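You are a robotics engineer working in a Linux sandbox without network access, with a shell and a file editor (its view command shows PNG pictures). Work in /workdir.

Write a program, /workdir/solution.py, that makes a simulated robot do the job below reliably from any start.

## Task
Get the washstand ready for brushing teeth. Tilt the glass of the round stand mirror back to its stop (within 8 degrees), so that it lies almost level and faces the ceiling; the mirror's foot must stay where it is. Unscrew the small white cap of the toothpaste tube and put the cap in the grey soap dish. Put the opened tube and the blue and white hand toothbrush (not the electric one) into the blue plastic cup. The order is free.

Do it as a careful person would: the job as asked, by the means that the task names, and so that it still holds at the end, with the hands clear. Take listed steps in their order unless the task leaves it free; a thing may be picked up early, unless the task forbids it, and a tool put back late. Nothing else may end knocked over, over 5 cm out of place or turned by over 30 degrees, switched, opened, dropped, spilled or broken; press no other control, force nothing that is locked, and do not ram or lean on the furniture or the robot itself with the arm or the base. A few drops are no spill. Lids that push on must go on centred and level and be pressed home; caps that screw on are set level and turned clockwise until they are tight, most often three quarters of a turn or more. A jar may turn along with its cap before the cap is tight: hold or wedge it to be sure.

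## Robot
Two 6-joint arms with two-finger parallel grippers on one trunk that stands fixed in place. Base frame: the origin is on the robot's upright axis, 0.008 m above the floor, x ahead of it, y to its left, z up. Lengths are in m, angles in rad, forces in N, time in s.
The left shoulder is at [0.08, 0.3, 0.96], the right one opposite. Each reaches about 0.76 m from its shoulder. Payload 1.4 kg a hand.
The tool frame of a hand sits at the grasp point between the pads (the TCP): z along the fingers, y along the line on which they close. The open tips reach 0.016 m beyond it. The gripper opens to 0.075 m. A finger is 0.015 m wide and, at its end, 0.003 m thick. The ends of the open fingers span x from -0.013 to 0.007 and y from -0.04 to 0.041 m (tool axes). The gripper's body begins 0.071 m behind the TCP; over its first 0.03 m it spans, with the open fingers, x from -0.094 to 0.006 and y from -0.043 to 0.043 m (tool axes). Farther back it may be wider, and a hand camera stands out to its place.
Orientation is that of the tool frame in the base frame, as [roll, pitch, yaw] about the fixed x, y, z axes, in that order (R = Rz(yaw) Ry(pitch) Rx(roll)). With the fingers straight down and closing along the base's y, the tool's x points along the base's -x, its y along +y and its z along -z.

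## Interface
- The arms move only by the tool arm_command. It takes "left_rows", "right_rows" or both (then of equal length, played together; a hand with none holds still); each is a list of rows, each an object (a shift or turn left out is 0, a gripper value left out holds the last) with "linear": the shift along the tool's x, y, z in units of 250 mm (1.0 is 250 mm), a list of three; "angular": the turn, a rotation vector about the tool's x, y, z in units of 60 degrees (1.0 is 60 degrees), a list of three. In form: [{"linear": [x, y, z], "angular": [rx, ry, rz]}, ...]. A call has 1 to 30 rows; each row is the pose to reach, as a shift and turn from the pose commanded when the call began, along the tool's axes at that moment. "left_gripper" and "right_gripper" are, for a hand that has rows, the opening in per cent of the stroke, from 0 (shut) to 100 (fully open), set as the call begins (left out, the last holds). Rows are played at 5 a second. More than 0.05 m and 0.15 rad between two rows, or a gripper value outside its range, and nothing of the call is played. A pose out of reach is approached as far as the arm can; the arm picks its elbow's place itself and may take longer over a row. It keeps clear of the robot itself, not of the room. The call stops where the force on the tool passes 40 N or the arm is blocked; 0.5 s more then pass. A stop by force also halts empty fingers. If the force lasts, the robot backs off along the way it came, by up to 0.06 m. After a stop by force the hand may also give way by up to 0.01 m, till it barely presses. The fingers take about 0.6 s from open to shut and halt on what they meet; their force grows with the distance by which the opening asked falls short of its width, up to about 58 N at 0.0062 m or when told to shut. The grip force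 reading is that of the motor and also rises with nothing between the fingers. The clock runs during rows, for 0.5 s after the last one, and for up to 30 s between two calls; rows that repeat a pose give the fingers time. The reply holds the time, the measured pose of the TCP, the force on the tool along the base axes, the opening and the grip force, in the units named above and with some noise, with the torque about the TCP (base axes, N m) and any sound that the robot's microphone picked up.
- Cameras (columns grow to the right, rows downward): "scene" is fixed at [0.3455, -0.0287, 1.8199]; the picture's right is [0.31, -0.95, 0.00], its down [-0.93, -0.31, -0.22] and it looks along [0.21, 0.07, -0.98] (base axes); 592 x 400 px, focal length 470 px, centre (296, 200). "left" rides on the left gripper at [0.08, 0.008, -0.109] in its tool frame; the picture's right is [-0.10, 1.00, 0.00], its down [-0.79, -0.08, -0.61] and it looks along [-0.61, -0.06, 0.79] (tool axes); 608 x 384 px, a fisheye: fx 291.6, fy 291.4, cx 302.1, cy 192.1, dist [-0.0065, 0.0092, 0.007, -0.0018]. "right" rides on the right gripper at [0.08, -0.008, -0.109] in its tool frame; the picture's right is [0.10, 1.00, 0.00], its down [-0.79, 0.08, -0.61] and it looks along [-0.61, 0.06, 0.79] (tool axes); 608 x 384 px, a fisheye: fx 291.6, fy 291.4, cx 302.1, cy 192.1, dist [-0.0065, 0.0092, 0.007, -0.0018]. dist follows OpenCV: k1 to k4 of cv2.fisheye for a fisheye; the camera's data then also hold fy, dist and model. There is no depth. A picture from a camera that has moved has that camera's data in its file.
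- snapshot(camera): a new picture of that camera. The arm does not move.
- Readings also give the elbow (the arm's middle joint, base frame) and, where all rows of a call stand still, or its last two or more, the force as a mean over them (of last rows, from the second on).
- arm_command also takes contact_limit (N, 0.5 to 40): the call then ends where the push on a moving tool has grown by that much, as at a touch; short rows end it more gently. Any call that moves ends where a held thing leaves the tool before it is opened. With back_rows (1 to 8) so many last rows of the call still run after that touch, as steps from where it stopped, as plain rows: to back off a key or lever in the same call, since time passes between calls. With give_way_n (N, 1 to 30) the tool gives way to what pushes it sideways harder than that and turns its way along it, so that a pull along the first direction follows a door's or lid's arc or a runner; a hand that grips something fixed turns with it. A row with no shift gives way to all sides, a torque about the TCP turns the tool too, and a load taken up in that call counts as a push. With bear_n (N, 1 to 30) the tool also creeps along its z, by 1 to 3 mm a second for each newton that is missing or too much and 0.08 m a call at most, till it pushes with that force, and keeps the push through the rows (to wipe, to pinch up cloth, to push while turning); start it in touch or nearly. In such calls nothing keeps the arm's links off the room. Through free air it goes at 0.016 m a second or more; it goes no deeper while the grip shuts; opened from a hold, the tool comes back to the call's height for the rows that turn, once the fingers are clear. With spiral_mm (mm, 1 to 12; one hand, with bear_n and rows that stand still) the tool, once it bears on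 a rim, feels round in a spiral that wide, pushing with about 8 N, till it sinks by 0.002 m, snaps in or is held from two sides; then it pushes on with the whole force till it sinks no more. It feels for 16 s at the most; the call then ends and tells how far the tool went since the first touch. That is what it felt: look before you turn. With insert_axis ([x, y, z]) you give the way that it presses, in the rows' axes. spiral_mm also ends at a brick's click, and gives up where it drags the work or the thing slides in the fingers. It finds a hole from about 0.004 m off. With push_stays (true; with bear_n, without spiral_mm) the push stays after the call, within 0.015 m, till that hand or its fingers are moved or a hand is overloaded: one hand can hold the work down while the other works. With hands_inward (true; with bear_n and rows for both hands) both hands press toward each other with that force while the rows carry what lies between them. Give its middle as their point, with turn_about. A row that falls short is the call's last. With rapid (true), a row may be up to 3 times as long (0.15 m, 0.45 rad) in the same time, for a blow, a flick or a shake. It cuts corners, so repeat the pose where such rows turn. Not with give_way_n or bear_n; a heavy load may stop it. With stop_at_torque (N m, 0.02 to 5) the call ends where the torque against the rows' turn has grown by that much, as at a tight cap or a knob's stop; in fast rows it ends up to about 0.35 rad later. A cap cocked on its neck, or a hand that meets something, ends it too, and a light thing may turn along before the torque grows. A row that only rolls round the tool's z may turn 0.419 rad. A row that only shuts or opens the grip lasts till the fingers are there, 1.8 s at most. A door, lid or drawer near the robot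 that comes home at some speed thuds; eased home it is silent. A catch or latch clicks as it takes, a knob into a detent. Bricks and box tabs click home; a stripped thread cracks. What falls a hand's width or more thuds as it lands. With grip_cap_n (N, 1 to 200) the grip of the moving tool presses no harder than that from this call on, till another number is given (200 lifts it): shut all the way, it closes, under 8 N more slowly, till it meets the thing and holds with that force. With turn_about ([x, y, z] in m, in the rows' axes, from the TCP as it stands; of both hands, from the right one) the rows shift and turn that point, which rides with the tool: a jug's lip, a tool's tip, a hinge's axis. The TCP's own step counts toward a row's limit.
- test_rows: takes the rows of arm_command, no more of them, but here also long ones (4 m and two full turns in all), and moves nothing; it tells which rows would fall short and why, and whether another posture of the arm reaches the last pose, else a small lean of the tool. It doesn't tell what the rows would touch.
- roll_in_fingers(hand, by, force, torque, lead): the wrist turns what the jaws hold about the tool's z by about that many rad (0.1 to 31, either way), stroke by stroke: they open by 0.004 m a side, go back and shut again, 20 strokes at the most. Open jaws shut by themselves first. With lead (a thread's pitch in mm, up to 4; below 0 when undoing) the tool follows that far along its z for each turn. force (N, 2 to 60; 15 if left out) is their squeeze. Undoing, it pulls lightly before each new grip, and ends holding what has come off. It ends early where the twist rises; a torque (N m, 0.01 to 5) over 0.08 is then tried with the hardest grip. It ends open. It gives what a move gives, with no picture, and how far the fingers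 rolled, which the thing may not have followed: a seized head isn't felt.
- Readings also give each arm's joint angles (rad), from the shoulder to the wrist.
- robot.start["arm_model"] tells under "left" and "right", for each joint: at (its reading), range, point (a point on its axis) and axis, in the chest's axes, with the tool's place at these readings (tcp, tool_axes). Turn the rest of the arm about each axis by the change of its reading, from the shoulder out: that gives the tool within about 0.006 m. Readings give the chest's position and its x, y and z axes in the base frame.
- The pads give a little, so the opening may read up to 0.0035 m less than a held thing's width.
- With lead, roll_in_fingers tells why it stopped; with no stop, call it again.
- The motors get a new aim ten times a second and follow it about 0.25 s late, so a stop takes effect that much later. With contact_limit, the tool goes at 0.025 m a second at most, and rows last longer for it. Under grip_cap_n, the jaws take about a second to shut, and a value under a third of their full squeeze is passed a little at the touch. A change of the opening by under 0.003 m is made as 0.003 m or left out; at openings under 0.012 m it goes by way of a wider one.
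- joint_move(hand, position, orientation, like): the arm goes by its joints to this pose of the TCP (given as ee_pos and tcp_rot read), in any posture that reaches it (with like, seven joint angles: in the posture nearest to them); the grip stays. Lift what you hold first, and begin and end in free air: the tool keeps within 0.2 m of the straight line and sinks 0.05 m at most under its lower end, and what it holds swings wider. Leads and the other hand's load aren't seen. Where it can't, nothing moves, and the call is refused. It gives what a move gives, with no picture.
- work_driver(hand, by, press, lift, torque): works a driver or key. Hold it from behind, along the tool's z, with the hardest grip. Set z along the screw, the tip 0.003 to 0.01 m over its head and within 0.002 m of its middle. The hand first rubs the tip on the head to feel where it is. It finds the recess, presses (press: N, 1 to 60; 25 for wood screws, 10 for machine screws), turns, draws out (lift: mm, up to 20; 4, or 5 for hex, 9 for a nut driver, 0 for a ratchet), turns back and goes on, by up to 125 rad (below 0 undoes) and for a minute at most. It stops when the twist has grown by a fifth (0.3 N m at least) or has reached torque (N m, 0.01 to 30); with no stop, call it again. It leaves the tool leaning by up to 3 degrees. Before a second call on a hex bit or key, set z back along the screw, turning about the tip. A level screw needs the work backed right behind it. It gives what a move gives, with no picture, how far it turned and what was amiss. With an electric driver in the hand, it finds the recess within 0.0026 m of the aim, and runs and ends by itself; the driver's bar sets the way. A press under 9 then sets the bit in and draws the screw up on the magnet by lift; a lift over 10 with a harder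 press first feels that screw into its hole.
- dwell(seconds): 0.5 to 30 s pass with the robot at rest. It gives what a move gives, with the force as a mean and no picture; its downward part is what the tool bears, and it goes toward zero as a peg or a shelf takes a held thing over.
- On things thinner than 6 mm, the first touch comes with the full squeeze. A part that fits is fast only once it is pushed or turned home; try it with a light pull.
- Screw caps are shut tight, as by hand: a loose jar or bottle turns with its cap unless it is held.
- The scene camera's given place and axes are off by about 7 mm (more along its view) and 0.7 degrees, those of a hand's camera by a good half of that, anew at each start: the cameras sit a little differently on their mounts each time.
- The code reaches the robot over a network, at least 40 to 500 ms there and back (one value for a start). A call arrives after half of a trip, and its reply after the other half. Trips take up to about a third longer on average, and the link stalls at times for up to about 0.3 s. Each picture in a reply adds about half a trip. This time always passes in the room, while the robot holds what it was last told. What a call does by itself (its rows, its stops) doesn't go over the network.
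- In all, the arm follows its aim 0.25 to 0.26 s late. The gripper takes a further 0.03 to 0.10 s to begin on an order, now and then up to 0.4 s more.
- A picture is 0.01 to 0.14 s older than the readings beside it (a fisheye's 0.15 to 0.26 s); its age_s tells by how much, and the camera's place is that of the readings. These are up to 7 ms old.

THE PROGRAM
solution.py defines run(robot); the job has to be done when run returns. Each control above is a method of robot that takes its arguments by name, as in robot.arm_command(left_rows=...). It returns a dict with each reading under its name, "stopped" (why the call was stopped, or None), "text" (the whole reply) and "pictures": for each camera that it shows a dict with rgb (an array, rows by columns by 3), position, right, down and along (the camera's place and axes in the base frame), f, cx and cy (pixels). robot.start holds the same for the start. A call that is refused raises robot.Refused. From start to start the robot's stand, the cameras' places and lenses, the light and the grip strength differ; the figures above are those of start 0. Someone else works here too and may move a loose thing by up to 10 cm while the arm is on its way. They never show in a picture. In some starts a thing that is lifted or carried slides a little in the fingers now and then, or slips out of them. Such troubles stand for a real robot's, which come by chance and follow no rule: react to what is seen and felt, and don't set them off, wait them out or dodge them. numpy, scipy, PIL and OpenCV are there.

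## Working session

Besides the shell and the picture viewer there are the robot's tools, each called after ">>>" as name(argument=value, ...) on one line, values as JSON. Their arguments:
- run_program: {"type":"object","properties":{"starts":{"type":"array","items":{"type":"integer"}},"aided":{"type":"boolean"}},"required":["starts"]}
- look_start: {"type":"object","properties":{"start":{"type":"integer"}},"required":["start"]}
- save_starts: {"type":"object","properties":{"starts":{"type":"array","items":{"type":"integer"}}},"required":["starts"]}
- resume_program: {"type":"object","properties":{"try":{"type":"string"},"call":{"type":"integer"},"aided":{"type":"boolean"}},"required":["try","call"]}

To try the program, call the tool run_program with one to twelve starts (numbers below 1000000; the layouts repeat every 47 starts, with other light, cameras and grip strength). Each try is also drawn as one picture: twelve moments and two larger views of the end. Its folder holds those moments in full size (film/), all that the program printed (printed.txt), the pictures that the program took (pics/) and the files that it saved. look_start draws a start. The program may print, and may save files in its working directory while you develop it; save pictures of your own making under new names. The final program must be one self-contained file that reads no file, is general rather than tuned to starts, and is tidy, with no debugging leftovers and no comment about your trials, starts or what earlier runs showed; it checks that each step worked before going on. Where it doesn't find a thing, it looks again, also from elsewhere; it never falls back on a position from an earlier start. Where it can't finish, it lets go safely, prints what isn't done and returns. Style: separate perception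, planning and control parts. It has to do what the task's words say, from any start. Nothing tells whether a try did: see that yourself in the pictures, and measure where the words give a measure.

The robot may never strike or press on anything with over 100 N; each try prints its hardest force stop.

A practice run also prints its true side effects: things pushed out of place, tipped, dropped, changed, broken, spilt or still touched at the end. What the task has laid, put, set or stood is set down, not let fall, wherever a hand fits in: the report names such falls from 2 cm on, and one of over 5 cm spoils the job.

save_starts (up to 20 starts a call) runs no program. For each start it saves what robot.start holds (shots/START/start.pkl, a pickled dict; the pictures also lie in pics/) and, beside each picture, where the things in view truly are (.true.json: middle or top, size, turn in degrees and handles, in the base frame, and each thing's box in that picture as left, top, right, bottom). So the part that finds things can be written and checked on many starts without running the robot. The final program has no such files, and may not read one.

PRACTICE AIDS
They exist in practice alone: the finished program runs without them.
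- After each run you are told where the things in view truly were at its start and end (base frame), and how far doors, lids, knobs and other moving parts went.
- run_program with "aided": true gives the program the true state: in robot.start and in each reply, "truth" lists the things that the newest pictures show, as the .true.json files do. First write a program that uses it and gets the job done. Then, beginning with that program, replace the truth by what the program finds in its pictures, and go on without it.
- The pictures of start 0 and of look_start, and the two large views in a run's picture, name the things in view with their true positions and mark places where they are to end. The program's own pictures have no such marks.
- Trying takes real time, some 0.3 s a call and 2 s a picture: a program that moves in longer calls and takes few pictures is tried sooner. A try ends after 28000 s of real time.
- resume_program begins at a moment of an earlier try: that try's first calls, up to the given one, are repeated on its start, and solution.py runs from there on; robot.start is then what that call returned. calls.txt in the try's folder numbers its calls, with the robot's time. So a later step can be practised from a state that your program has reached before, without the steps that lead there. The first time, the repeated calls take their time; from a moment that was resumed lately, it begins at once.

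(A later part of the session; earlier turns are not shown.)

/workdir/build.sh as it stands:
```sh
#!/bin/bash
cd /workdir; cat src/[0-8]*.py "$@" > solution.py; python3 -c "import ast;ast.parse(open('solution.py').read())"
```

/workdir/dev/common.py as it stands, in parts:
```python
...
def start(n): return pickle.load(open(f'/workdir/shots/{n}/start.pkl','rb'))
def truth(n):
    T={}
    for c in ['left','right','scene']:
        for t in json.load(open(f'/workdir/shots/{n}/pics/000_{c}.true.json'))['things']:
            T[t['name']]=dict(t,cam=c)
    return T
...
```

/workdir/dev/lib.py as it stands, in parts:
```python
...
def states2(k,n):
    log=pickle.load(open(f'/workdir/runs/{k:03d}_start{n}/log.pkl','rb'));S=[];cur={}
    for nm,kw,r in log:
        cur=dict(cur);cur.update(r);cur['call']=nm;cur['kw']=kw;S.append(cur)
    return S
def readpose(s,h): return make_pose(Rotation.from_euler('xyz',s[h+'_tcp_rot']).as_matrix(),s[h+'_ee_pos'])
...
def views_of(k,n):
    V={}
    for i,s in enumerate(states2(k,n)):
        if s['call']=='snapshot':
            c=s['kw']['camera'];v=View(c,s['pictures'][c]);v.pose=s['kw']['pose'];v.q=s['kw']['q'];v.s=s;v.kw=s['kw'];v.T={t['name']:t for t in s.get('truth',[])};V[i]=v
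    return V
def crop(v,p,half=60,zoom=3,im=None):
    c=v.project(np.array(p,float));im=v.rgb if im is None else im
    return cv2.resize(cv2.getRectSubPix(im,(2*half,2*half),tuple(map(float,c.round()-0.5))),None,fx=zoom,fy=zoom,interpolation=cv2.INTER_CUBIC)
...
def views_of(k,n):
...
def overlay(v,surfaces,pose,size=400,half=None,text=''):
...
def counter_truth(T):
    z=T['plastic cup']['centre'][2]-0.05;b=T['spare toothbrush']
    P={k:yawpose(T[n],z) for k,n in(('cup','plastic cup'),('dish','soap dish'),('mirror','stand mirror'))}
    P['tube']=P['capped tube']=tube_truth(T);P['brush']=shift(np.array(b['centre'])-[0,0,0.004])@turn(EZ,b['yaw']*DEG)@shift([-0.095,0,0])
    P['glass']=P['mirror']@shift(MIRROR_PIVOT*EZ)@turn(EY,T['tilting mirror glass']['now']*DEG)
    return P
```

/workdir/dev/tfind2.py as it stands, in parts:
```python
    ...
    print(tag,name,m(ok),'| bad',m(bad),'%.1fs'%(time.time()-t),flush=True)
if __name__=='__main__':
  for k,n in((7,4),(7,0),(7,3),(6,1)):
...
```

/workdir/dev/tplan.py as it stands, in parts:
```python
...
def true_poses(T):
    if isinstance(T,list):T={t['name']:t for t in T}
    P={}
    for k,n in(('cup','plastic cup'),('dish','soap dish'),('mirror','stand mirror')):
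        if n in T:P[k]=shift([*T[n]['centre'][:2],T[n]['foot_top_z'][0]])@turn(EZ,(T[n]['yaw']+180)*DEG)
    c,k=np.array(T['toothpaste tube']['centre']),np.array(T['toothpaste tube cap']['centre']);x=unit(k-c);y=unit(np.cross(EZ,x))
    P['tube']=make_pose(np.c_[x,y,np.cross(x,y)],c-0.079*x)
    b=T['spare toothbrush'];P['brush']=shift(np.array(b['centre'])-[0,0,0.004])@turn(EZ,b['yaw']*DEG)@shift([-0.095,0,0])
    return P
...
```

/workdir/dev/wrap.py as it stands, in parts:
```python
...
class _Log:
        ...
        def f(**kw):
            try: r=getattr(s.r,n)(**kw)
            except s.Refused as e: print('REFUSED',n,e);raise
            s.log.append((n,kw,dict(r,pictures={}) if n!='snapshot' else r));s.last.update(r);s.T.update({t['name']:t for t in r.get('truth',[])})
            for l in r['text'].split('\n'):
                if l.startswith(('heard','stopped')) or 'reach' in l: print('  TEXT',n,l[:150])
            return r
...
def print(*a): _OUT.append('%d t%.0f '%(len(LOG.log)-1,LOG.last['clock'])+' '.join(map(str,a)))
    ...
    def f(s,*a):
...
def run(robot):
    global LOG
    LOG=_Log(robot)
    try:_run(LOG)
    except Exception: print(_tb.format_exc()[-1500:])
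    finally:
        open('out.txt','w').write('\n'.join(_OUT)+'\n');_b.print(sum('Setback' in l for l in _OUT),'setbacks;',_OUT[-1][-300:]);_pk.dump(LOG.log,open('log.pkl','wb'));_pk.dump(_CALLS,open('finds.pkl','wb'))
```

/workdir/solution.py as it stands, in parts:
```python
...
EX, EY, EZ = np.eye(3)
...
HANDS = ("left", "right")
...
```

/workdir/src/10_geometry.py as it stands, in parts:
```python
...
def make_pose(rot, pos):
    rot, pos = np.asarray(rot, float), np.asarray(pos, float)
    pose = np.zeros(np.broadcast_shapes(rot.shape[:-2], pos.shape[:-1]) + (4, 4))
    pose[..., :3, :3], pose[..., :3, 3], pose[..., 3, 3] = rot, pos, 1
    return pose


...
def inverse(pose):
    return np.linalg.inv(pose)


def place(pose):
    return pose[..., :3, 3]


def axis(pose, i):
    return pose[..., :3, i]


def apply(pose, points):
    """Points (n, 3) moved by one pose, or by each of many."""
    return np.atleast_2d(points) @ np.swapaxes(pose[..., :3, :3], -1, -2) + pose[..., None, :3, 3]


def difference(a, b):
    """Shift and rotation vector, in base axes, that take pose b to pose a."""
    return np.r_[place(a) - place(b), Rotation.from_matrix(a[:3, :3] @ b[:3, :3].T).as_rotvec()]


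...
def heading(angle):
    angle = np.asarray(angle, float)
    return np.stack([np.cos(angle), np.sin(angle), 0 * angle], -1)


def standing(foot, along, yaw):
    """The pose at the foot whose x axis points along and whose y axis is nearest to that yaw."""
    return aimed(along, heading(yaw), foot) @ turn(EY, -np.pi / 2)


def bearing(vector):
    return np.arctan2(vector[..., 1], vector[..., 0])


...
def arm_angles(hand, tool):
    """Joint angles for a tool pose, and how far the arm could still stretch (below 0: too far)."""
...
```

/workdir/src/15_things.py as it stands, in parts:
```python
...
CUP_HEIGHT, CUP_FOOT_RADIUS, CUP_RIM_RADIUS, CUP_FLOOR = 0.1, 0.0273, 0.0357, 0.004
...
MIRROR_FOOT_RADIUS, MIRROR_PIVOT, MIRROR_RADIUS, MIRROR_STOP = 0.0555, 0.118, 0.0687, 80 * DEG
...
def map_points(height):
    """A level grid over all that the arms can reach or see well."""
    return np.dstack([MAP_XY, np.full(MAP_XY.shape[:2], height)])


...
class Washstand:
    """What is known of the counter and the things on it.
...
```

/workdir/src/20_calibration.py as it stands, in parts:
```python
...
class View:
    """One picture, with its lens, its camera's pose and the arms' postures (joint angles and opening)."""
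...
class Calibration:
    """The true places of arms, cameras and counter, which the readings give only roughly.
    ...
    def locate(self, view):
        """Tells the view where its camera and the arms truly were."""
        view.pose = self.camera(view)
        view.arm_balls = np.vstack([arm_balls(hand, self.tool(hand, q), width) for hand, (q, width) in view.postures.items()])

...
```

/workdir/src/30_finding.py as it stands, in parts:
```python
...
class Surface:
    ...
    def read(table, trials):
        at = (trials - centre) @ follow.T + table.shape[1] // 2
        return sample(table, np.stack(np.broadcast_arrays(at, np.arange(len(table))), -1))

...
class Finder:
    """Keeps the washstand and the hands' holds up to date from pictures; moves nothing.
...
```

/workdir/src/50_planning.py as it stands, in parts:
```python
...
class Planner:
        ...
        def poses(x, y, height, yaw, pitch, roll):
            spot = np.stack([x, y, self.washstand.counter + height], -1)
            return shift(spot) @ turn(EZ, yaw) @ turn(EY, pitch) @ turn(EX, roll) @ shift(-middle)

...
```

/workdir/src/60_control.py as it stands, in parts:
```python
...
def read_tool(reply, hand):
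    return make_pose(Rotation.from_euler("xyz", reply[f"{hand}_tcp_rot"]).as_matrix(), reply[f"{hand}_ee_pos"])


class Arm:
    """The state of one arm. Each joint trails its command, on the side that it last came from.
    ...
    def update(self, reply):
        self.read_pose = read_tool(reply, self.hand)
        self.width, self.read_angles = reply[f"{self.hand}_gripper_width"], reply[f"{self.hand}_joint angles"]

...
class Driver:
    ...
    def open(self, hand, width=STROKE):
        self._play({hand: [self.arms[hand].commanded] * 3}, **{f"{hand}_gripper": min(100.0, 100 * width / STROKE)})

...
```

```bash
cd /workdir && cat src/20_calibration.py dev/lib.py dev/common.py dev/texts.py
```

```text
# ======================================================================================
# Perception: cameras, and what the counter's veins tell about their true places
# ======================================================================================

def blur(image, sigma):
    return cv2.GaussianBlur(image, (0, 0), sigma)


def sample(image, pixels, mode=cv2.INTER_LINEAR):
    """The image's values at pixel positions (..., 2); 0 outside."""
    pixels = np.asarray(pixels, np.float32)
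    flat = np.ascontiguousarray(pixels.reshape(-1, pixels.shape[-2], 2))
    return cv2.remap(image, flat, None, mode).reshape(pixels.shape[:-1] + image.shape[2:])


class View:
    """One picture, with its lens, its camera's pose and the arms' postures (joint angles and opening)."""

    def __init__(self, camera, picture):
        self.camera, self.postures, self.arm_balls = camera, {}, np.zeros((0, 4))
        self.rgb = np.asarray(picture["rgb"], np.uint8)
        axes = np.c_[picture["right"], picture["down"], picture["along"]]
        self.read_pose = make_pose(Rotation.from_matrix(axes).as_matrix(), picture["position"])
        self.pose = self.read_pose
        self.focal = np.array([picture["f"], picture.get("fy", picture["f"])], float)
        self.centre = np.array([picture["cx"], picture["cy"]], float)
        self.fisheye = np.asarray(picture["dist"], float) if picture.get("model") == "fisheye" else None

    def _stretch(self, angle):
        return np.polyval(np.r_[self.fisheye[::-1], 1], angle**2)

    def project(self, points):
        local = (np.asarray(points) - place(self.pose)) @ self.pose[:3, :3]
        if self.fisheye is None:
            return local[..., :2] / np.maximum(local[..., 2:], 1e-3) * self.focal + self.centre
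        radius = np.hypot(local[..., :1], local[..., 1:2]) + 1e-12
        angle = np.arctan2(radius, local[..., 2:])
        return local[..., :2] * (angle * self._stretch(angle) / radius) * self.focal + self.centre

    def local_rays(self, pixels):
        flat = (np.asarray(pixels, float) - self.centre) / self.focal
        if self.fisheye is None:
            return unit(np.concatenate([flat, np.ones_like(flat[..., :1])], -1))
        angle = radius = np.linalg.norm(flat, axis=-1, keepdims=True)
        for _ in range(6):
            angle = radius / self._stretch(angle)
        return np.concatenate([unit(flat) * np.sin(angle), np.cos(angle)], -1)

    def sees(self, points):
        """Which points are in the picture and not behind an arm."""
        distance = np.linalg.norm(points - place(self.pose), axis=-1)
        return distance < sample(self._free_depth, self.project(points), cv2.INTER_NEAREST)

    def _free_depth(self):
        """How far the sight of each pixel goes before it meets an arm or the rim of the lens."""
        far = 10.0
        depth = np.full(self.rgb.shape[:2], far if self.fisheye is None else 0, np.float32)
        cv2.circle(depth, np.rint(self.centre).astype(int).tolist(), depth.shape[1] // 2, far, -1)
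        local = apply(inverse(self.pose), self.arm_balls[:, :3])
        distances, pixels = np.linalg.norm(local, axis=1), np.rint(self.project(self.arm_balls[:, :3])).astype(int)
        for i in np.argsort(-distances):
            radius = self.arm_balls[i, 3] + 0.001
            if local[i, 2] > radius:
                cv2.circle(depth, pixels[i].tolist(), round(self.focal[0] * radius / distances[i]), distances[i] - radius, -1)
        return cv2.erode(depth, np.ones((5, 5)), borderValue=0)

    def tint(self):
        """The logarithm of each pixel's colour, relative to that of the counter."""
        colour = blur(self.rgb.astype(np.float32), 0.6)
        grey = colour.mean(-1)
        low, high = np.percentile(grey, [70, 90])
        return np.log(0.94 * colour / (np.median(colour[(grey >= low) & (grey <= high)], 0) + 1) + 0.06)


def hit_level(camera_pose, local_rays, height):
    """Where rays meet a level plane, and how x and y there follow a small motion of the camera."""
    rays = local_rays @ camera_pose[:3, :3].T
    reach = rays * (height - camera_pose[2, 3]) / rays[:, 2:]
    slide = np.concatenate([np.broadcast_to(np.eye(2), (len(rays), 2, 2)), -(rays[:, :2] / rays[:, 2:])[..., None]], -1)
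    return place(camera_pose) + reach, np.concatenate([slide, -slide @ skew(reach)], -1)


def bare_stone(view):
    """Mask of the pixels that are bright and without colour, like the bare counter."""
    colour = blur(view.rgb.astype(np.float32), 1.0)
    grey = colour.mean(-1)
    bright = np.percentile(grey, 80)
    colour /= np.median(colour[grey >= 0.9 * bright], 0) + 1e-3
    saturation = np.ptp(colour, axis=-1) / (colour.mean(-1) + 0.02)
    mask = (grey > 0.6 * bright) & (saturation < 0.13) & (view.rgb.min(-1) < 250)
    size = 3 if view.fisheye is None else 7
    return cv2.erode(mask.astype(np.uint8), np.ones((size, size)), borderValue=0)


class VeinMatcher:
    """Finds points of the counter that a hand's picture and the scene picture both show."""

    COARSE = dict(fine=1.5, wide=6.0, half=14, stride=12)
    FINE = dict(fine=0.8, wide=4.0, half=10, stride=9)

    def __init__(self, scene, view, height):
        self.scene, self.view, self.height = scene, view, height
        self.points = map_points(height)
        self.layers = {v: (blur(np.log1p(v.rgb.mean(-1, dtype=np.float32)), sigma), bare_stone(v))
                       for v, sigma in ((scene, 0.3), (view, 1.0))}

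    def _veins(self, view, fine, wide):
        shade, mask = self.layers[view]
        pixels = view.project(self.points)
        mask = sample(mask, pixels, cv2.INTER_NEAREST).astype(np.float32)
        mask *= np.linalg.norm(self.points - place(view.pose), axis=-1) < 3.2 * (view.pose[2, 3] - self.height)
        shade = sample(shade, pixels) * mask
        band = blur(shade, fine) / (blur(mask, fine) + 1e-4) - blur(shade, wide) / (blur(mask, wide) + 1e-4)
        return np.tanh(band * mask / 0.025), mask

    def _correlate(self, search, fine, wide, half, stride):
        """Patch centres, and each patch's likeness to the scene picture at shifts up to `search` cells."""
        known, known_mask = self._veins(self.scene, fine, wide)
        seen, seen_mask = self._veins(self.view, fine, wide)
        cover = cv2.blur(known_mask * seen_mask, (2 * half + 1,) * 2)
        rim = half + search
        cells = [(i, j) for i in range(rim, seen.shape[0] - rim, stride)
                 for j in range(rim, seen.shape[1] - rim, stride) if cover[i, j] > 0.55]
        if len(cells) < 25:
            raise StepFailed("too little of the counter is in view")
        likeness = [cv2.matchTemplate(known[i - rim:i + rim + 1, j - rim:j + rim + 1],
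                                      seen[i - half:i + half + 1, j - half:j + half + 1], cv2.TM_CCORR_NORMED)
                    for i, j in cells]
        return self.points[tuple(np.transpose(cells))], np.array(likeness)

    def _local_rays(self, view, points):
        return unit(apply(inverse(view.pose), points))

    def _follow(self, centres):
        return hit_level(self.view.pose, self._local_rays(self.view, centres), self.height)[1] / MAP_STEP

    def _search_pose(self, search, spread):
        """Moves the hand's camera to where all patches together agree best with the scene picture."""
        centres, likeness = self._correlate(search, **self.COARSE)
        votes, follow = np.maximum(likeness, 0)**2, self._follow(centres).reshape(-1, 6)
        rng = np.random.default_rng(0)
        best, cover = np.zeros(6), spread
        for count in (6000, 1000, 1000, 1000, 1000):
            trials = np.vstack([best, rng.multivariate_normal(best, cover, count)])
            cells = np.rint(trials @ follow.T).astype(int).reshape(len(trials), -1, 2)
            inside = (np.abs(cells) <= search).all(-1)
            cells = np.clip(cells + search, 0, 2 * search)
            score = (votes[np.arange(len(centres)), cells[..., 0], cells[..., 1]] * inside).sum(1)
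            leaders = trials[np.argsort(-score)[:25]]
            best, cover = leaders[0], np.cov(leaders.T) + 4e-4 * spread
        self.view.pose = nudge(best, place(self.view.pose)) @ self.view.pose

    def _peaks(self, search):
        """Centres of well-matched patches, their shifts (cells) and weights that say how sharp those are."""
        centres, likeness = self._correlate(search, **self.FINE)
        inner = likeness[:, 1:-1, 1:-1].reshape(len(centres), -1)
        rows, columns = np.add(np.unravel_index(inner.argmax(1), (2 * search - 1,) * 2), 1)

        def at(i, j):
            return likeness[np.arange(len(centres)), rows + i, columns + j]

        slope = np.stack([at(1, 0) - at(-1, 0), at(0, 1) - at(0, -1)], -1) / 2
        mixed = (at(1, 1) + at(-1, -1) - at(1, -1) - at(-1, 1)) / 4
        curve = np.stack([at(1, 0) + at(-1, 0) - 2 * at(0, 0), mixed, mixed, at(0, 1) + at(0, -1) - 2 * at(0, 0)], -1)
        sharp, ways = np.linalg.eigh(-curve.reshape(-1, 2, 2))
        sharp = np.maximum(sharp, 0.01)
        rest = np.clip(np.einsum("kij,ki->kj", ways, slope) / sharp, -1, 1)
        shifts = np.stack([rows, columns], -1) - search + np.einsum("kij,kj->ki", ways, rest)
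        weights = np.sqrt(12 * sharp / (1.05 - at(0, 0))[:, None])[..., None] * ways.transpose(0, 2, 1)
        good = at(0, 0) > 0.45
        return centres[good], shifts[good], weights[good], len(centres)

    def pairs(self, spread):
        """Rays of both cameras to the same points, with weights; spread is the covariance of the pose."""
        self._search_pose(26, spread)
        self._search_pose(8, spread / 9)
        for search in (4, 3):
            centres, shifts, weights, tried = self._peaks(search)
            hand_rays = self._local_rays(self.view, centres)
            design, wanted = weights @ self._follow(centres), np.einsum("kij,kj->ki", weights, shifts)
            motion = np.zeros(6)
            for tolerance in (16, 16, 8, 4, 4, 4):
                trust = 1 / (1 + ((wanted - design @ motion)**2).sum(1) / tolerance)
                motion = np.linalg.solve(np.einsum("k,kij,kil->jl", trust, design, design) + inverse(spread),
                                         np.einsum("k,kij,ki->j", trust, design, wanted))
            self.view.pose = nudge(motion, place(self.view.pose)) @ self.view.pose
        good = trust > 0.4
        if good.sum() < max(30, 0.25 * tried):
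            raise StepFailed("the counter's veins do not match")
        scene_rays = self._local_rays(self.scene, centres + MAP_STEP * np.c_[shifts, np.zeros(len(shifts))])
        return hand_rays[good], scene_rays[good], (weights * np.sqrt(trust / 6)[:, None, None] / MAP_STEP)[good]


def find_fingertips(views, expected):
    """Pixels of the two open fingertips: they stay dark while the counter passes behind them."""
    grey = np.sort([v.rgb.mean(-1, dtype=np.float32) for v in views], axis=0)[(2 * len(views)) // 3]
    tips = []
    for near in expected:
        zoom, half = 4, 26
        patch = cv2.getRectSubPix(grey, (2 * half + 1,) * 2, tuple(map(float, near)))
        patch = cv2.resize(patch, None, fx=zoom, fy=zoom, interpolation=cv2.INTER_CUBIC)
        dark = (patch < (np.median(patch) + patch.min()) / 2).astype(np.uint8)
        count, labels, stats, _ = cv2.connectedComponentsWithStats(dark)
        if count < 2:
            return None
        rows, columns = np.nonzero(labels == 1 + stats[1:, cv2.CC_STAT_AREA].argmax())
        if rows.min() == 0 or rows.max() < len(patch) - 1:
            return None
        tip = np.array([columns[rows < rows.min() + 3 * zoom].mean(), rows.min()])
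        tips.append(near - half + (tip + 0.5) / zoom - 0.5)
    return np.array(tips)


class Calibration:
    """The true places of arms, cameras and counter, which the readings give only roughly.

    The unknowns are the scene camera's misplacement, the counter's height and, for each arm,
    the misplacement of its root, the offsets of its joints and the misplacement of its camera.
    """

    SCENE, HEIGHT = slice(0, 6), 6
    ARM = {"left": slice(7, 25), "right": slice(25, 43)}
    ARM_DOUBT = np.r_[[0.02] * 3, 0.006, 0.014, 0.006, [0.01] * 3, 0.07, 0.05, 0.07, [0.003] * 3, [0.006] * 3]
    DOUBT = np.r_[0.007, 0.007, 0.012, [0.01] * 3, 0.02, ARM_DOUBT, ARM_DOUBT]
    POSE_NOISE = np.r_[[0.0005] * 3, [0.0015] * 3]
    START_DOUBT = 0.002
    USUAL_COUNTER_HEIGHT = 0.78
    OPEN_TIPS = np.array([[0.005, -0.0397, 0.016], [0.005, 0.0397, 0.016]])

    def __init__(self, start_tools, start_views):
        self.start_tools, self.scene = start_tools, start_views["scene"]
        self.read_mounts = {hand: inverse(start_tools[hand]) @ start_views[hand].read_pose for hand in HANDS}
        self.errors = np.zeros(len(self.DOUBT))
        self.covariance = np.diag(self.DOUBT**2)
        self.matches, self.tip_rays = [], {}

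    @property
    def counter(self):
        return self.USUAL_COUNTER_HEIGHT + self.errors[self.HEIGHT]

    def _arm(self, hand):
        root, offsets, mount = self.errors[self.ARM[hand]].reshape(3, 6)
        return nudge(root, ARM_ROOT[hand]), offsets, mount

    def mount(self, hand):
        return self.read_mounts[hand] @ nudge(self._arm(hand)[2])

    def tool(self, hand, q):
        """Where the tool truly is when the joints read q."""
        root, offsets, _ = self._arm(hand)
        return root @ arm_chain(hand, q + offsets + arm_sag(q))[0]

    def angles(self, hand, tool):
        """Like arm_angles, but the readings at which the tool truly has this pose."""
        root, offsets, _ = self._arm(hand)
        q, slack = arm_angles(hand, inverse(root) @ tool)
        return q - offsets - arm_sag(q - offsets), slack

    def camera(self, view):
        if view.camera == "scene":
            return nudge(self.errors[self.SCENE], place(view.read_pose)) @ view.read_pose
        return self.tool(view.camera, view.postures[view.camera][0]) @ self.mount(view.camera)

    def locate(self, view):
        """Tells the view where its camera and the arms truly were."""
        view.pose = self.camera(view)
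        view.arm_balls = np.vstack([arm_balls(hand, self.tool(hand, q), width) for hand, (q, width) in view.postures.items()])

    def _slopes(self, change, part):
        """Derivatives of change(), which is 0 at the present errors, by the errors in `part`."""
        columns = {}
        for i in range(part.start, part.stop):
            self.errors[i] += 1e-5
            columns[i] = change() / 1e-5
            self.errors[i] -= 1e-5
        blank = 0 * columns[part.start]
        return np.stack([columns.get(i, blank) for i in range(len(self.errors))], -1)

    def _camera_slopes(self, view):
        pose = self.camera(view)
        part = self.SCENE if view.camera == "scene" else self.ARM[view.camera]
        slopes = self._slopes(lambda: difference(self.camera(view), pose), part)
        slopes[2, self.HEIGHT] = -1
        return pose, slopes

    def add_view(self, scene, view):
        """Learns from one picture of the counter by a hand's camera; False if it is of no use."""
        scene.pose = self.camera(scene)
        view.pose, slopes = self._camera_slopes(view)
        loose = 0.004 if self.matches else 0.012
        spread = slopes @ self.covariance @ slopes.T + np.diag(np.r_[[loose] * 3, [0.01] * 3]**2)
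        try:
            self.matches.append((view, *VeinMatcher(scene, view, self.counter).pairs(spread)))
        except StepFailed:
            return False
        self._solve(2)
        return True

    def add_fingertips(self, views):
        """Ties a hand's camera to its fingers, from pictures taken with the hand fully open."""
        hand, view = views[0].camera, views[0]
        expected = view.project(apply(view.pose @ inverse(self.mount(hand)), self.OPEN_TIPS))
        tips = find_fingertips(views, expected)
        if tips is not None and np.abs(np.diff(tips - expected, axis=0)).max() < 7:
            self.tip_rays[hand] = view.local_rays(tips)
            self._solve(2)

    def view_count(self, hand):
        return sum(match[0].camera == hand for match in self.matches)

    def _anchor_miss(self, hand):
        """How far the TCP at the start is from its reading, and the fingertips from where they are seen."""
        start = self.start_tools[hand]
        miss = (place(self.tool(hand, arm_angles(hand, start)[0])) - place(start)) / self.START_DOUBT
        if hand not in self.tip_rays:
            return miss
        tip_rays = unit(apply(inverse(self.mount(hand)), self.OPEN_TIPS))
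        return np.r_[miss, (tip_rays - self.tip_rays[hand]).ravel() / 0.003]

    def _solve(self, rounds):
        for _ in range(rounds):
            normal, pull = np.diag(self.DOUBT**-2), -self.errors / self.DOUBT**2
            scene_pose, scene_slopes = self._camera_slopes(self.scene)
            for view, hand_rays, scene_rays, weights in self.matches:
                pose, slopes = self._camera_slopes(view)
                by_hand, follow = hit_level(pose, hand_rays, self.counter)
                by_scene, scene_follow = hit_level(scene_pose, scene_rays, self.counter)
                miss = np.einsum("kij,kj->ki", weights, (by_hand - by_scene)[:, :2]).ravel()
                own = (weights @ follow).reshape(-1, 6)
                design = own @ slopes - (weights @ scene_follow).reshape(-1, 6) @ scene_slopes
                # Misses count relative to the scene camera's height, so that shrinking all gains nothing.
                design -= np.outer(miss, scene_slopes[2]) / (scene_pose[2, 3] - self.counter)
                # Each picture's pose also has a small error of its own, which is eliminated here.
                excused = own @ np.linalg.solve(own.T @ own + np.diag(self.POSE_NOISE**-2), own.T @ design)
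                normal += (design - excused).T @ design
                pull -= (design - excused).T @ miss
            for hand in HANDS:
                miss = self._anchor_miss(hand)
                design = self._slopes(lambda: self._anchor_miss(hand) - miss, self.ARM[hand])
                normal += design.T @ design
                pull -= design.T @ miss
            self.covariance = inverse(normal)
            self.errors += self.covariance @ pull


import glob as _g
from common import *
for _f in sorted(_g.glob('/workdir/src/[0-8]*.py')): exec(compile(open(_f).read(),_f,'exec'))
def states2(k,n):
    log=pickle.load(open(f'/workdir/runs/{k:03d}_start{n}/log.pkl','rb'));S=[];cur={}
    for nm,kw,r in log:
        cur=dict(cur);cur.update(r);cur['call']=nm;cur['kw']=kw;S.append(cur)
    return S
def readpose(s,h): return make_pose(Rotation.from_euler('xyz',s[h+'_tcp_rot']).as_matrix(),s[h+'_ee_pos'])
def newcal(s):
    return Calibration(View('scene',s['pictures']['scene']).read_pose,{h:inverse(readpose(s,h))@View(h,s['pictures'][h]).read_pose for h in HANDS})
def views_of(k,n):
    V={}
    for i,s in enumerate(states2(k,n)):
        if s['call']=='snapshot':
            c=s['kw']['camera'];v=View(c,s['pictures'][c]);v.pose=s['kw']['pose'];v.q=s['kw']['q'];v.s=s;v.kw=s['kw'];v.T={t['name']:t for t in s.get('truth',[])};V[i]=v
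    return V
def crop(v,p,half=60,zoom=3,im=None):
    c=v.project(np.array(p,float));im=v.rgb if im is None else im
    return cv2.resize(cv2.getRectSubPix(im,(2*half,2*half),tuple(map(float,c.round()-0.5))),None,fx=zoom,fy=zoom,interpolation=cv2.INTER_CUBIC)
def show(ims,cols=2): save('/workdir/pics/z.png',sheet(ims,cols))
def euler_pose(t):
    "axis of a tube from its truth: yaw of its x axis and tilt of its z"
    return t['yaw'],t['tilt']
def tube_truth(T,zhint=EZ):
    c,k=np.array(T['toothpaste tube']['centre']),np.array(T['toothpaste tube cap']['centre']);x=unit(k-c);y=unit(np.cross(zhint,x))
    return make_pose(np.c_[x,y,np.cross(x,y)],c-0.079*x)
def truth_at(k,n):
    "truth accumulated up to the next scene picture, for every view"
    S=states2(k,n);T=dict(truth(n)) if n<60 else {};acc={}
    for i,s in enumerate(S):
        if s['call']=='snapshot':
            T=dict(T);T.update({t['name']:t for t in s.get('truth',[])});acc[i]=T
            j=i-1
            while S[j]['call']=='snapshot': acc[j]=T;j-=1
    return acc
def tube_true(T,hint):
    t=T['toothpaste tube'];c,k=np.array(t['centre']),np.array(T['toothpaste tube cap']['centre']);x=unit(k-c)
    if abs(np.linalg.norm(k-c)-0.08)>0.006:
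        x=axis(hint,0);x=heading(bearing(x))*np.sin(t['tilt']*DEG)+EZ*np.cos(t['tilt']*DEG)
    y=unit(np.cross(x,heading((t['yaw']+90)*DEG)))
    if abs(x@heading((t['yaw']+90)*DEG))>0.97: y=unit(np.cross(axis(hint,2),x))
    y*=np.sign(y@axis(hint,1))
    return make_pose(np.c_[x,y,np.cross(x,y)],c-0.079*x)
def held(v,name):
    for h,(l,hold,w) in v.kw['loads'].items():
        if l==name: return v.kw['tools'][h]@hold
_views_of=views_of
def views_of(k,n):
    V=_views_of(k,n)
    s=states2(k,n)[0];cal=Calibration({h:readpose(s,h) for h in HANDS},{c:View(c,p) for c,p in s['pictures'].items()});cal.errors=V[max(V)].kw['errors']
    for i,v in V.items():
        v.cal=cal;v.index=i
        if not np.array_equal(v.kw['errors'],cal.errors):
            v.pose=cal.camera(v);v.kw['tools']={h:cal.tool(h,arm_angles(h,readpose(v.s,h))[0]) for h in HANDS}
        v.arm_balls=np.vstack([arm_balls(h,v.kw['tools'][h],v.kw['loads'][h][2]) for h in HANDS])
    return V
def overlay(v,surfaces,pose,size=400,half=None,text=''):
    P,D,C,_=visible_outline(surfaces,pose,v)
    if not len(P): return np.zeros((size,size,3),np.uint8)
    px=v.project(P);c=((px.min(0)+px.max(0))/2).round()-0.5;half=half or int(np.ptp(px,axis=0).max()*0.6+6);z=size/(2*half)
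    im=cv2.resize(cv2.getRectSubPix(v.rgb,(2*half,2*half),tuple(map(float,c))),(size,size),interpolation=cv2.INTER_CUBIC)
    d=unit(v.project(P+1e-3*D)-px)
    for p,q,k in zip((px-c)*z+size/2-0.5,d,C):
        col=[(0,255,255),(255,255,0),(255,0,255),(0,255,0)][k]
        cv2.line(im,tuple(np.rint(p).astype(int).tolist()),tuple(np.rint(p+4*q).astype(int).tolist()),col,1)
    return lab(im,text)
def yawpose(t,z): return shift([*t['centre'][:2],z])@turn(EZ,(t['yaw']+180)*DEG)
def counter_truth(T):
    z=T['plastic cup']['centre'][2]-0.05;b=T['spare toothbrush']
    P={k:yawpose(T[n],z) for k,n in(('cup','plastic cup'),('dish','soap dish'),('mirror','stand mirror'))}
    P['tube']=P['capped tube']=tube_truth(T);P['brush']=shift(np.array(b['centre'])-[0,0,0.004])@turn(EZ,b['yaw']*DEG)@shift([-0.095,0,0])
    P['glass']=P['mirror']@shift(MIRROR_PIVOT*EZ)@turn(EY,T['tilting mirror glass']['now']*DEG)
    return P
import json,pickle,numpy as np,cv2
def start(n): return pickle.load(open(f'/workdir/shots/{n}/start.pkl','rb'))
def truth(n):
    T={}
    for c in ['left','right','scene']:
        for t in json.load(open(f'/workdir/shots/{n}/pics/000_{c}.true.json'))['things']:
            T[t['name']]=dict(t,cam=c)
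    return T
def save(p,rgb): cv2.imwrite(p,rgb[...,::-1] if rgb.ndim==3 else rgb)
def sheet(ims,cols):
    h=max(i.shape[0] for i in ims);w=max(i.shape[1] for i in ims)
    rows=(len(ims)+cols-1)//cols
    S=np.zeros((rows*h,cols*w,3),np.uint8)
    for k,i in enumerate(ims):
        S[k//cols*h:k//cols*h+i.shape[0],k%cols*w:k%cols*w+i.shape[1]]=i
    return S
import glob,os
def rdir(k): return sorted(glob.glob(f'/workdir/runs/{k:03d}_*'))[0]
def pic(k,name):
    f=glob.glob(f'{rdir(k)}/pics/{name:03d}_*.png')[0] if isinstance(name,int) else f'{rdir(k)}/pics/{name}.png'
    d=json.load(open(f[:-3]+'json'));d={a:(np.array(b) if isinstance(b,list) else b) for a,b in d.items()}
    d['rgb']=cv2.imread(f)[...,::-1].copy();d['name']=os.path.basename(f)[:-4];return d
def lab(im,t):
    im=im.copy();cv2.putText(im,str(t),(4,16),0,0.5,(255,255,0),1);return im
def picsheet(k,names,cols=3,out='/workdir/pics/z.png',scale=1):
    save(out,sheet([lab(cv2.resize(pic(k,n)['rgb'],None,fx=scale,fy=scale,interpolation=cv2.INTER_AREA if scale<1 else cv2.INTER_CUBIC),pic(k,n)['name']) for n in names],cols))
np.set_printoptions(precision=4,suppress=True,linewidth=170)
def states(k):
    log=pickle.load(open(rdir(k)+'/log.pkl','rb'));S=[];cur={}
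    for n,kw,r in log:
        cur=dict(cur);cur.update(r);cur['call']=n;cur['kw']=kw;S.append(cur)
    return S
from lib import *
import sys
k=int(sys.argv[1])
for n in map(int,sys.argv[2:]):
  for i,s in enumerate(states2(k,n)):
    t=[l for l in s['text'].split('\n') if not l.startswith(('left_','right_','chest','clock','taken')) and 'joints allow a turn' not in l]
    if t and s['call']!='note':print(n,i,s['call'],t,s['right_joint angles'])
```

```bash
cd /workdir && python3 - <<'E'
import re
s=open('dev/lib.py').read()
a=s.index('def views_of(k,n):');b=s.index('def crop(')
s=s[:a]+s[b:]
a=s.index('_views_of=views_of');b=s.index('def overlay(')
s=s[:a]+'''def views_of(k,n):
    S=states2(k,n);s=S[0];cal=Calibration({h:readpose(s,h) for h in HANDS},{c:View(c,p) for c,p in s['pictures'].items()})
    cal.errors=[s for s in S if s['call']=='snapshot'][-1]['kw']['errors'];V={}
    for i,s in enumerate(S):
        if s['call']=='snapshot':
            c=s['kw']['camera'];v=View(c,s['pictures'][c]);v.s=s;v.kw=s['kw'];v.T={t['name']:t for t in s.get('truth',[])};V[i]=v;v.cal=cal;v.index=i
            v.postures=v.kw.get('postures') or {h:(arm_angles(h,readpose(s,h))[0],s[h+'_gripper_width']) for h in HANDS}
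            cal.locate(v)
    return V
'''+s[b:]
open('dev/lib.py','w').write(s)
E
cat > dev/fake.py <<'E'
# kinematic stand-in for the robot, to catch plain errors before a run
import sys,time;from lib import *
class Fake:
    class Refused(Exception):pass
    def __init__(s,n):
        s.start=dict(start(n),truth=list(truth(n).values()));s.T={h:read_tool(s.start,h) for h in HANDS};s.w={h:0.075 for h in HANDS};s.t=0;s.calls=0;s.pics=0
    def reply(s):
        r=dict(s.start,stopped=None,clock=s.t,text='');s.calls+=1
        for h in HANDS:r.update({h+'_ee_pos':place(s.T[h]),h+'_tcp_rot':Rotation.from_matrix(s.T[h][:3,:3]).as_euler('xyz'),h+'_gripper_width':s.w[h]})
        return r
    def arm_command(s,**k):
        for h in HANDS:
            T0=s.T[h];assert len(k.get(h+'_rows',[]))<=30
            for r in k.get(h+'_rows',[]):
                T=T0@make_pose(Rotation.from_rotvec(np.array(r['angular'])*np.pi/3).as_matrix(),np.array(r['linear'])*.25);e=np.linalg.norm(difference(T,s.T[h]).reshape(2,3),axis=1);assert e[0]<0.05 and e[1]<0.15,e;s.T[h]=T;s.t+=0.2
            if h+'_gripper' in k:s.w[h]=max(0.014,k[h+'_gripper']*0.00075)
        s.t+=0.5;return s.reply()
    def snapshot(s,camera):s.pics+=1;return {'pictures':s.start['pictures']}
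    def __getattr__(s,n):return lambda **k:s.reply()
Arm.FRICTION_LAG=Arm.GEAR_PLAY=np.zeros(6)
def av(s,*a):s.errors[6]=truth(n)['plastic cup']['foot_top_z'][0]-0.78;return True
Calibration.add_view=av;Calibration.add_fingertips=av;Calibration.view_count=lambda s,h:8
def oc(s,name,views):
    s.washstand.poses.setdefault(name,counter_truth(truth(n))[name]);return True
Finder.on_counter=oc;Finder.in_hand=Finder.in_cup=Finder.loose_cap=lambda *a:True
def mt(s,v):s.washstand.mirror_tilt=MIRROR_STOP;return True
Finder.mirror_tilt=mt
def ic(s,name,v):
    W=s.washstand;P=W.poses[name];floor=place(W.poses['cup'])+CUP_FLOOR*EZ;way=bearing(axis(P,0))
    W.poses[name]=standing(floor-0.017*heading(way),0.044*heading(way)+0.1*EZ,way+np.pi/2);return True
Finder.in_cup=ic
def map_counter(scene,height):
    M=counter_truth(truth(n))['mirror'];L=apply(inverse(M),map_points(height));e=np.minimum(L[...,0]+0.16,np.minimum(L[...,1]+0.7,0.2-L[...,1]))
    return Washstand(height,e,np.minimum(e,0.1-L[...,0]))
if __name__=='__main__':
  for n in map(int,sys.argv[1:]):
    t=time.time();f=Fake(n);print(n,end=' ');run(f);print('   clock %.0f calls %d pics %d cpu %.0f'%(f.t,f.calls,f.pics,time.time()-t),flush=True)
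E
cd dev && python3 fake.py 0 1 3
```

```text
0 The washstand is ready.
   clock 268 calls 99 pics 77 cpu 65
1 The washstand is ready.
   clock 275 calls 99 pics 77 cpu 64
3 Setback: no way was found for the right hand to pick up the brush
The washstand is ready.
   clock 324 calls 124 pics 86 cpu 84
```

```bash
cd /workdir && ./build.sh dev/wrap.py && cd dev && (OMP_NUM_THREADS=1 OPENBLAS_NUM_THREADS=1 nohup python3 fake.py $(seq 0 46) > /tmp/fake_all.txt 2>&1 &)
```

```text
(no output)
```

>>> run_program(starts=[0,3,5], aided=true)

```text
start 0: the program ran to its end; ended at 554 s after 230 calls; force stops 0; side effects: none; picture: runs/008_start0/film.png
truly, at the start (base frame, m): tilting mirror glass middle [0.6, 0.298, 0.89], turned to 0.0 degrees (shut 0.0, open 80.0); spare toothbrush middle [0.512, -0.035, 0.781], turned -88.0 degrees; plastic cup middle [0.658, -0.21, 0.822], turned -178.0 degrees; toothpaste tube middle [0.589, 0.031, 0.778], turned 169.0 degrees; stand mirror middle [0.6, 0.298, 0.831], turned -178.0 degrees; toothpaste tube cap middle [0.575, -0.046, 0.783], turned 169.0 degrees; soap dish middle [0.663, -0.07, 0.784], turned -178.0 degrees; right top drawer middle [0.691, -0.358, 0.624], slid to 0.0 (shut 0.0, open 0.38); nail brush middle [0.793, -0.355, 0.789], turned -158.0 degrees; sunday lid middle [0.816, -0.234, 0.798], turned to -0.0 degrees (shut 0.0, open 115.0); saturday lid middle [0.815, -0.204, 0.798], turned to -0.0 degrees (shut 0.0, open 115.0); friday lid middle [0.814, -0.174, 0.798], turned to -0.0 degrees (shut 0.0, open 115.0)
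truly, at the end (base frame, m): tilting mirror glass middle [0.6, 0.299, 0.89], turned to 80.0 degrees (shut 0.0, open 80.0); spare toothbrush middle [0.642, -0.235, 0.869], turned -106.0 degrees; plastic cup middle [0.661, -0.208, 0.822], turned -175.0 degrees; toothpaste tube middle [0.648, -0.203, 0.849], turned -112.0 degrees; stand mirror middle [0.6, 0.299, 0.831], turned -178.0 degrees
truly, parts that move: tilting mirror glass turns from 0 (shut) to 80 (open) degrees: 0 at the start, 0 to 80 on the way, 80 at the end; right top drawer slides from 0 (shut) to 380 (open) mm: 0 at the start, 0 to 0 on the way, 0 at the end; sunday lid turns from 0 (shut) to 115 (open) degrees: -0 at the start, -0 to -0 on the way, -0 at the end; saturday lid turns from 0 (shut) to 115 (open) degrees: -0 at the start, -0 to -0 on the way, -0 at the end; friday lid turns from 0 (shut) to 115 (open) degrees: -0 at the start, -0 to -0 on the way, -0 at the end; monday lid turns from 0 (shut) to 115 (open) degrees: -0 at the start, -0 to -0 on the way, -0 at the end; tuesday lid turns from 0 (shut) to 115 (open) degrees: -0 at the start, -0 to -0 on the way, -0 at the end; wednesday lid turns from 0 (shut) to 115 (open) degrees: -0 at the start, -0 to -0 on the way, -0 at the end
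0 setbacks; 230 t554 The washstand is ready.

start 3: the program ran to its end; ended at 638 s after 284 calls; force stops 0; side effects: none; picture: runs/008_start3/film.png
truly, at the start (base frame, m): tilting mirror glass middle [0.622, 0.301, 0.903], turned to 0.0 degrees (shut 0.0, open 80.0); spare toothbrush middle [0.535, -0.033, 0.794], turned -88.0 degrees; plastic cup middle [0.681, -0.207, 0.835], turned -178.0 degrees; toothpaste tube middle [0.612, 0.033, 0.791], turned 170.0 degrees; stand mirror middle [0.622, 0.301, 0.845], turned -178.0 degrees; toothpaste tube cap middle [0.598, -0.043, 0.796], turned 170.0 degrees; soap dish middle [0.686, -0.067, 0.797], turned -178.0 degrees; right top drawer middle [0.715, -0.356, 0.638], slid to 0.0 (shut 0.0, open 0.38); nail brush middle [0.817, -0.352, 0.802], turned -158.0 degrees
truly, at the end (base frame, m): tilting mirror glass middle [0.623, 0.3, 0.903], turned to 80.0 degrees (shut 0.0, open 80.0); spare toothbrush middle [0.653, -0.224, 0.883], turned -168.0 degrees; plastic cup middle [0.681, -0.207, 0.835], turned -177.0 degrees; toothpaste tube middle [0.696, -0.201, 0.863], turned -68.0 degrees; stand mirror middle [0.623, 0.3, 0.845], turned -177.0 degrees
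truly, parts that move: tilting mirror glass turns from 0 (shut) to 80 (open) degrees: 0 at the start, 0 to 80 on the way, 80 at the end; right top drawer slides from 0 (shut) to 380 (open) mm: 0 at the start, 0 to 0 on the way, 0 at the end; monday lid turns from 0 (shut) to 115 (open) degrees: -0 at the start, -0 to -0 on the way, -0 at the end; tuesday lid turns from 0 (shut) to 115 (open) degrees: -0 at the start, -0 to -0 on the way, -0 at the end; sunday lid turns from 0 (shut) to 115 (open) degrees: -0 at the start, -0 to -0 on the way, -0 at the end; saturday lid turns from 0 (shut) to 115 (open) degrees: -0 at the start, -0 to -0 on the way, -0 at the end; wednesday lid turns from 0 (shut) to 115 (open) degrees: -0 at the start, -0 to -0 on the way, -0 at the end; friday lid turns from 0 (shut) to 115 (open) degrees: -0 at the start, -0 to -0 on the way, -0 at the end
1 setbacks; 284 t637 The washstand is ready.

start 5: the program ran to its end; ended at 734 s after 308 calls; force stops 0; side effects: none; picture: runs/008_start5/film.png
truly, at the start (base frame, m): tilting mirror glass middle [0.613, 0.203, 0.904], turned to 0.0 degrees (shut 0.0, open 80.0); spare toothbrush middle [0.512, -0.127, 0.795], turned -90.0 degrees; plastic cup middle [0.651, -0.307, 0.836], turned 180.0 degrees; toothpaste tube middle [0.592, -0.064, 0.792], turned 167.0 degrees; stand mirror middle [0.613, 0.203, 0.846], turned 180.0 degrees; toothpaste tube cap middle [0.574, -0.14, 0.797], turned 167.0 degrees; soap dish middle [0.661, -0.168, 0.798], turned 180.0 degrees; right top drawer middle [0.678, -0.457, 0.639], slid to 0.0 (shut 0.0, open 0.38); saturday lid middle [0.808, -0.308, 0.812], turned to -0.0 degrees (shut 0.0, open 115.0); friday lid middle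 [0.808, -0.278, 0.812], turned to -0.0 degrees (shut 0.0, open 115.0); sunday lid middle [0.808, -0.338, 0.812], turned to -0.0 degrees (shut 0.0, open 115.0); nail brush middle [0.78, -0.458, 0.803], turned -160.0 degrees; thursday lid middle [0.808, -0.248, 0.812], turned to -0.0 degrees (shut 0.0, open 115.0); wednesday lid middle [0.808, -0.218, 0.812], turned to -0.0 degrees (shut 0.0, open 115.0); weekly pill box middle [0.811, -0.248, 0.798], turned 180.0 degrees; tuesday lid middle [0.808, -0.188, 0.812], turned to -0.0 degrees (shut 0.0, open 115.0)
truly, at the end (base frame, m): tilting mirror glass middle [0.613, 0.203, 0.904], turned to 80.0 degrees (shut 0.0, open 80.0); spare toothbrush middle [0.661, -0.332, 0.885], turned -61.0 degrees; plastic cup middle [0.65, -0.311, 0.836], turned -176.0 degrees; toothpaste tube middle [0.661, -0.302, 0.863], turned -53.0 degrees
truly, parts that move: tilting mirror glass turns from 0 (shut) to 80 (open) degrees: 0 at the start, 0 to 80 on the way, 80 at the end; right top drawer slides from 0 (shut) to 380 (open) mm: 0 at the start, 0 to 0 on the way, 0 at the end; saturday lid turns from 0 (shut) to 115 (open) degrees: -0 at the start, -0 to -0 on the way, -0 at the end; friday lid turns from 0 (shut) to 115 (open) degrees: -0 at the start, -0 to -0 on the way, -0 at the end; sunday lid turns from 0 (shut) to 115 (open) degrees: -0 at the start, -0 to -0 on the way, -0 at the end; thursday lid turns from 0 (shut) to 115 (open) degrees: -0 at the start, -0 to -0 on the way, -0 at the end; wednesday lid turns from 0 (shut) to 115 (open) degrees: -0 at the start, -0 to -0 on the way, -0 at the end; tuesday lid turns from 0 (shut) to 115 (open) degrees: -0 at the start, -0 to -0 on the way, -0 at the end
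3 setbacks; 308 t734 The washstand is ready.
```

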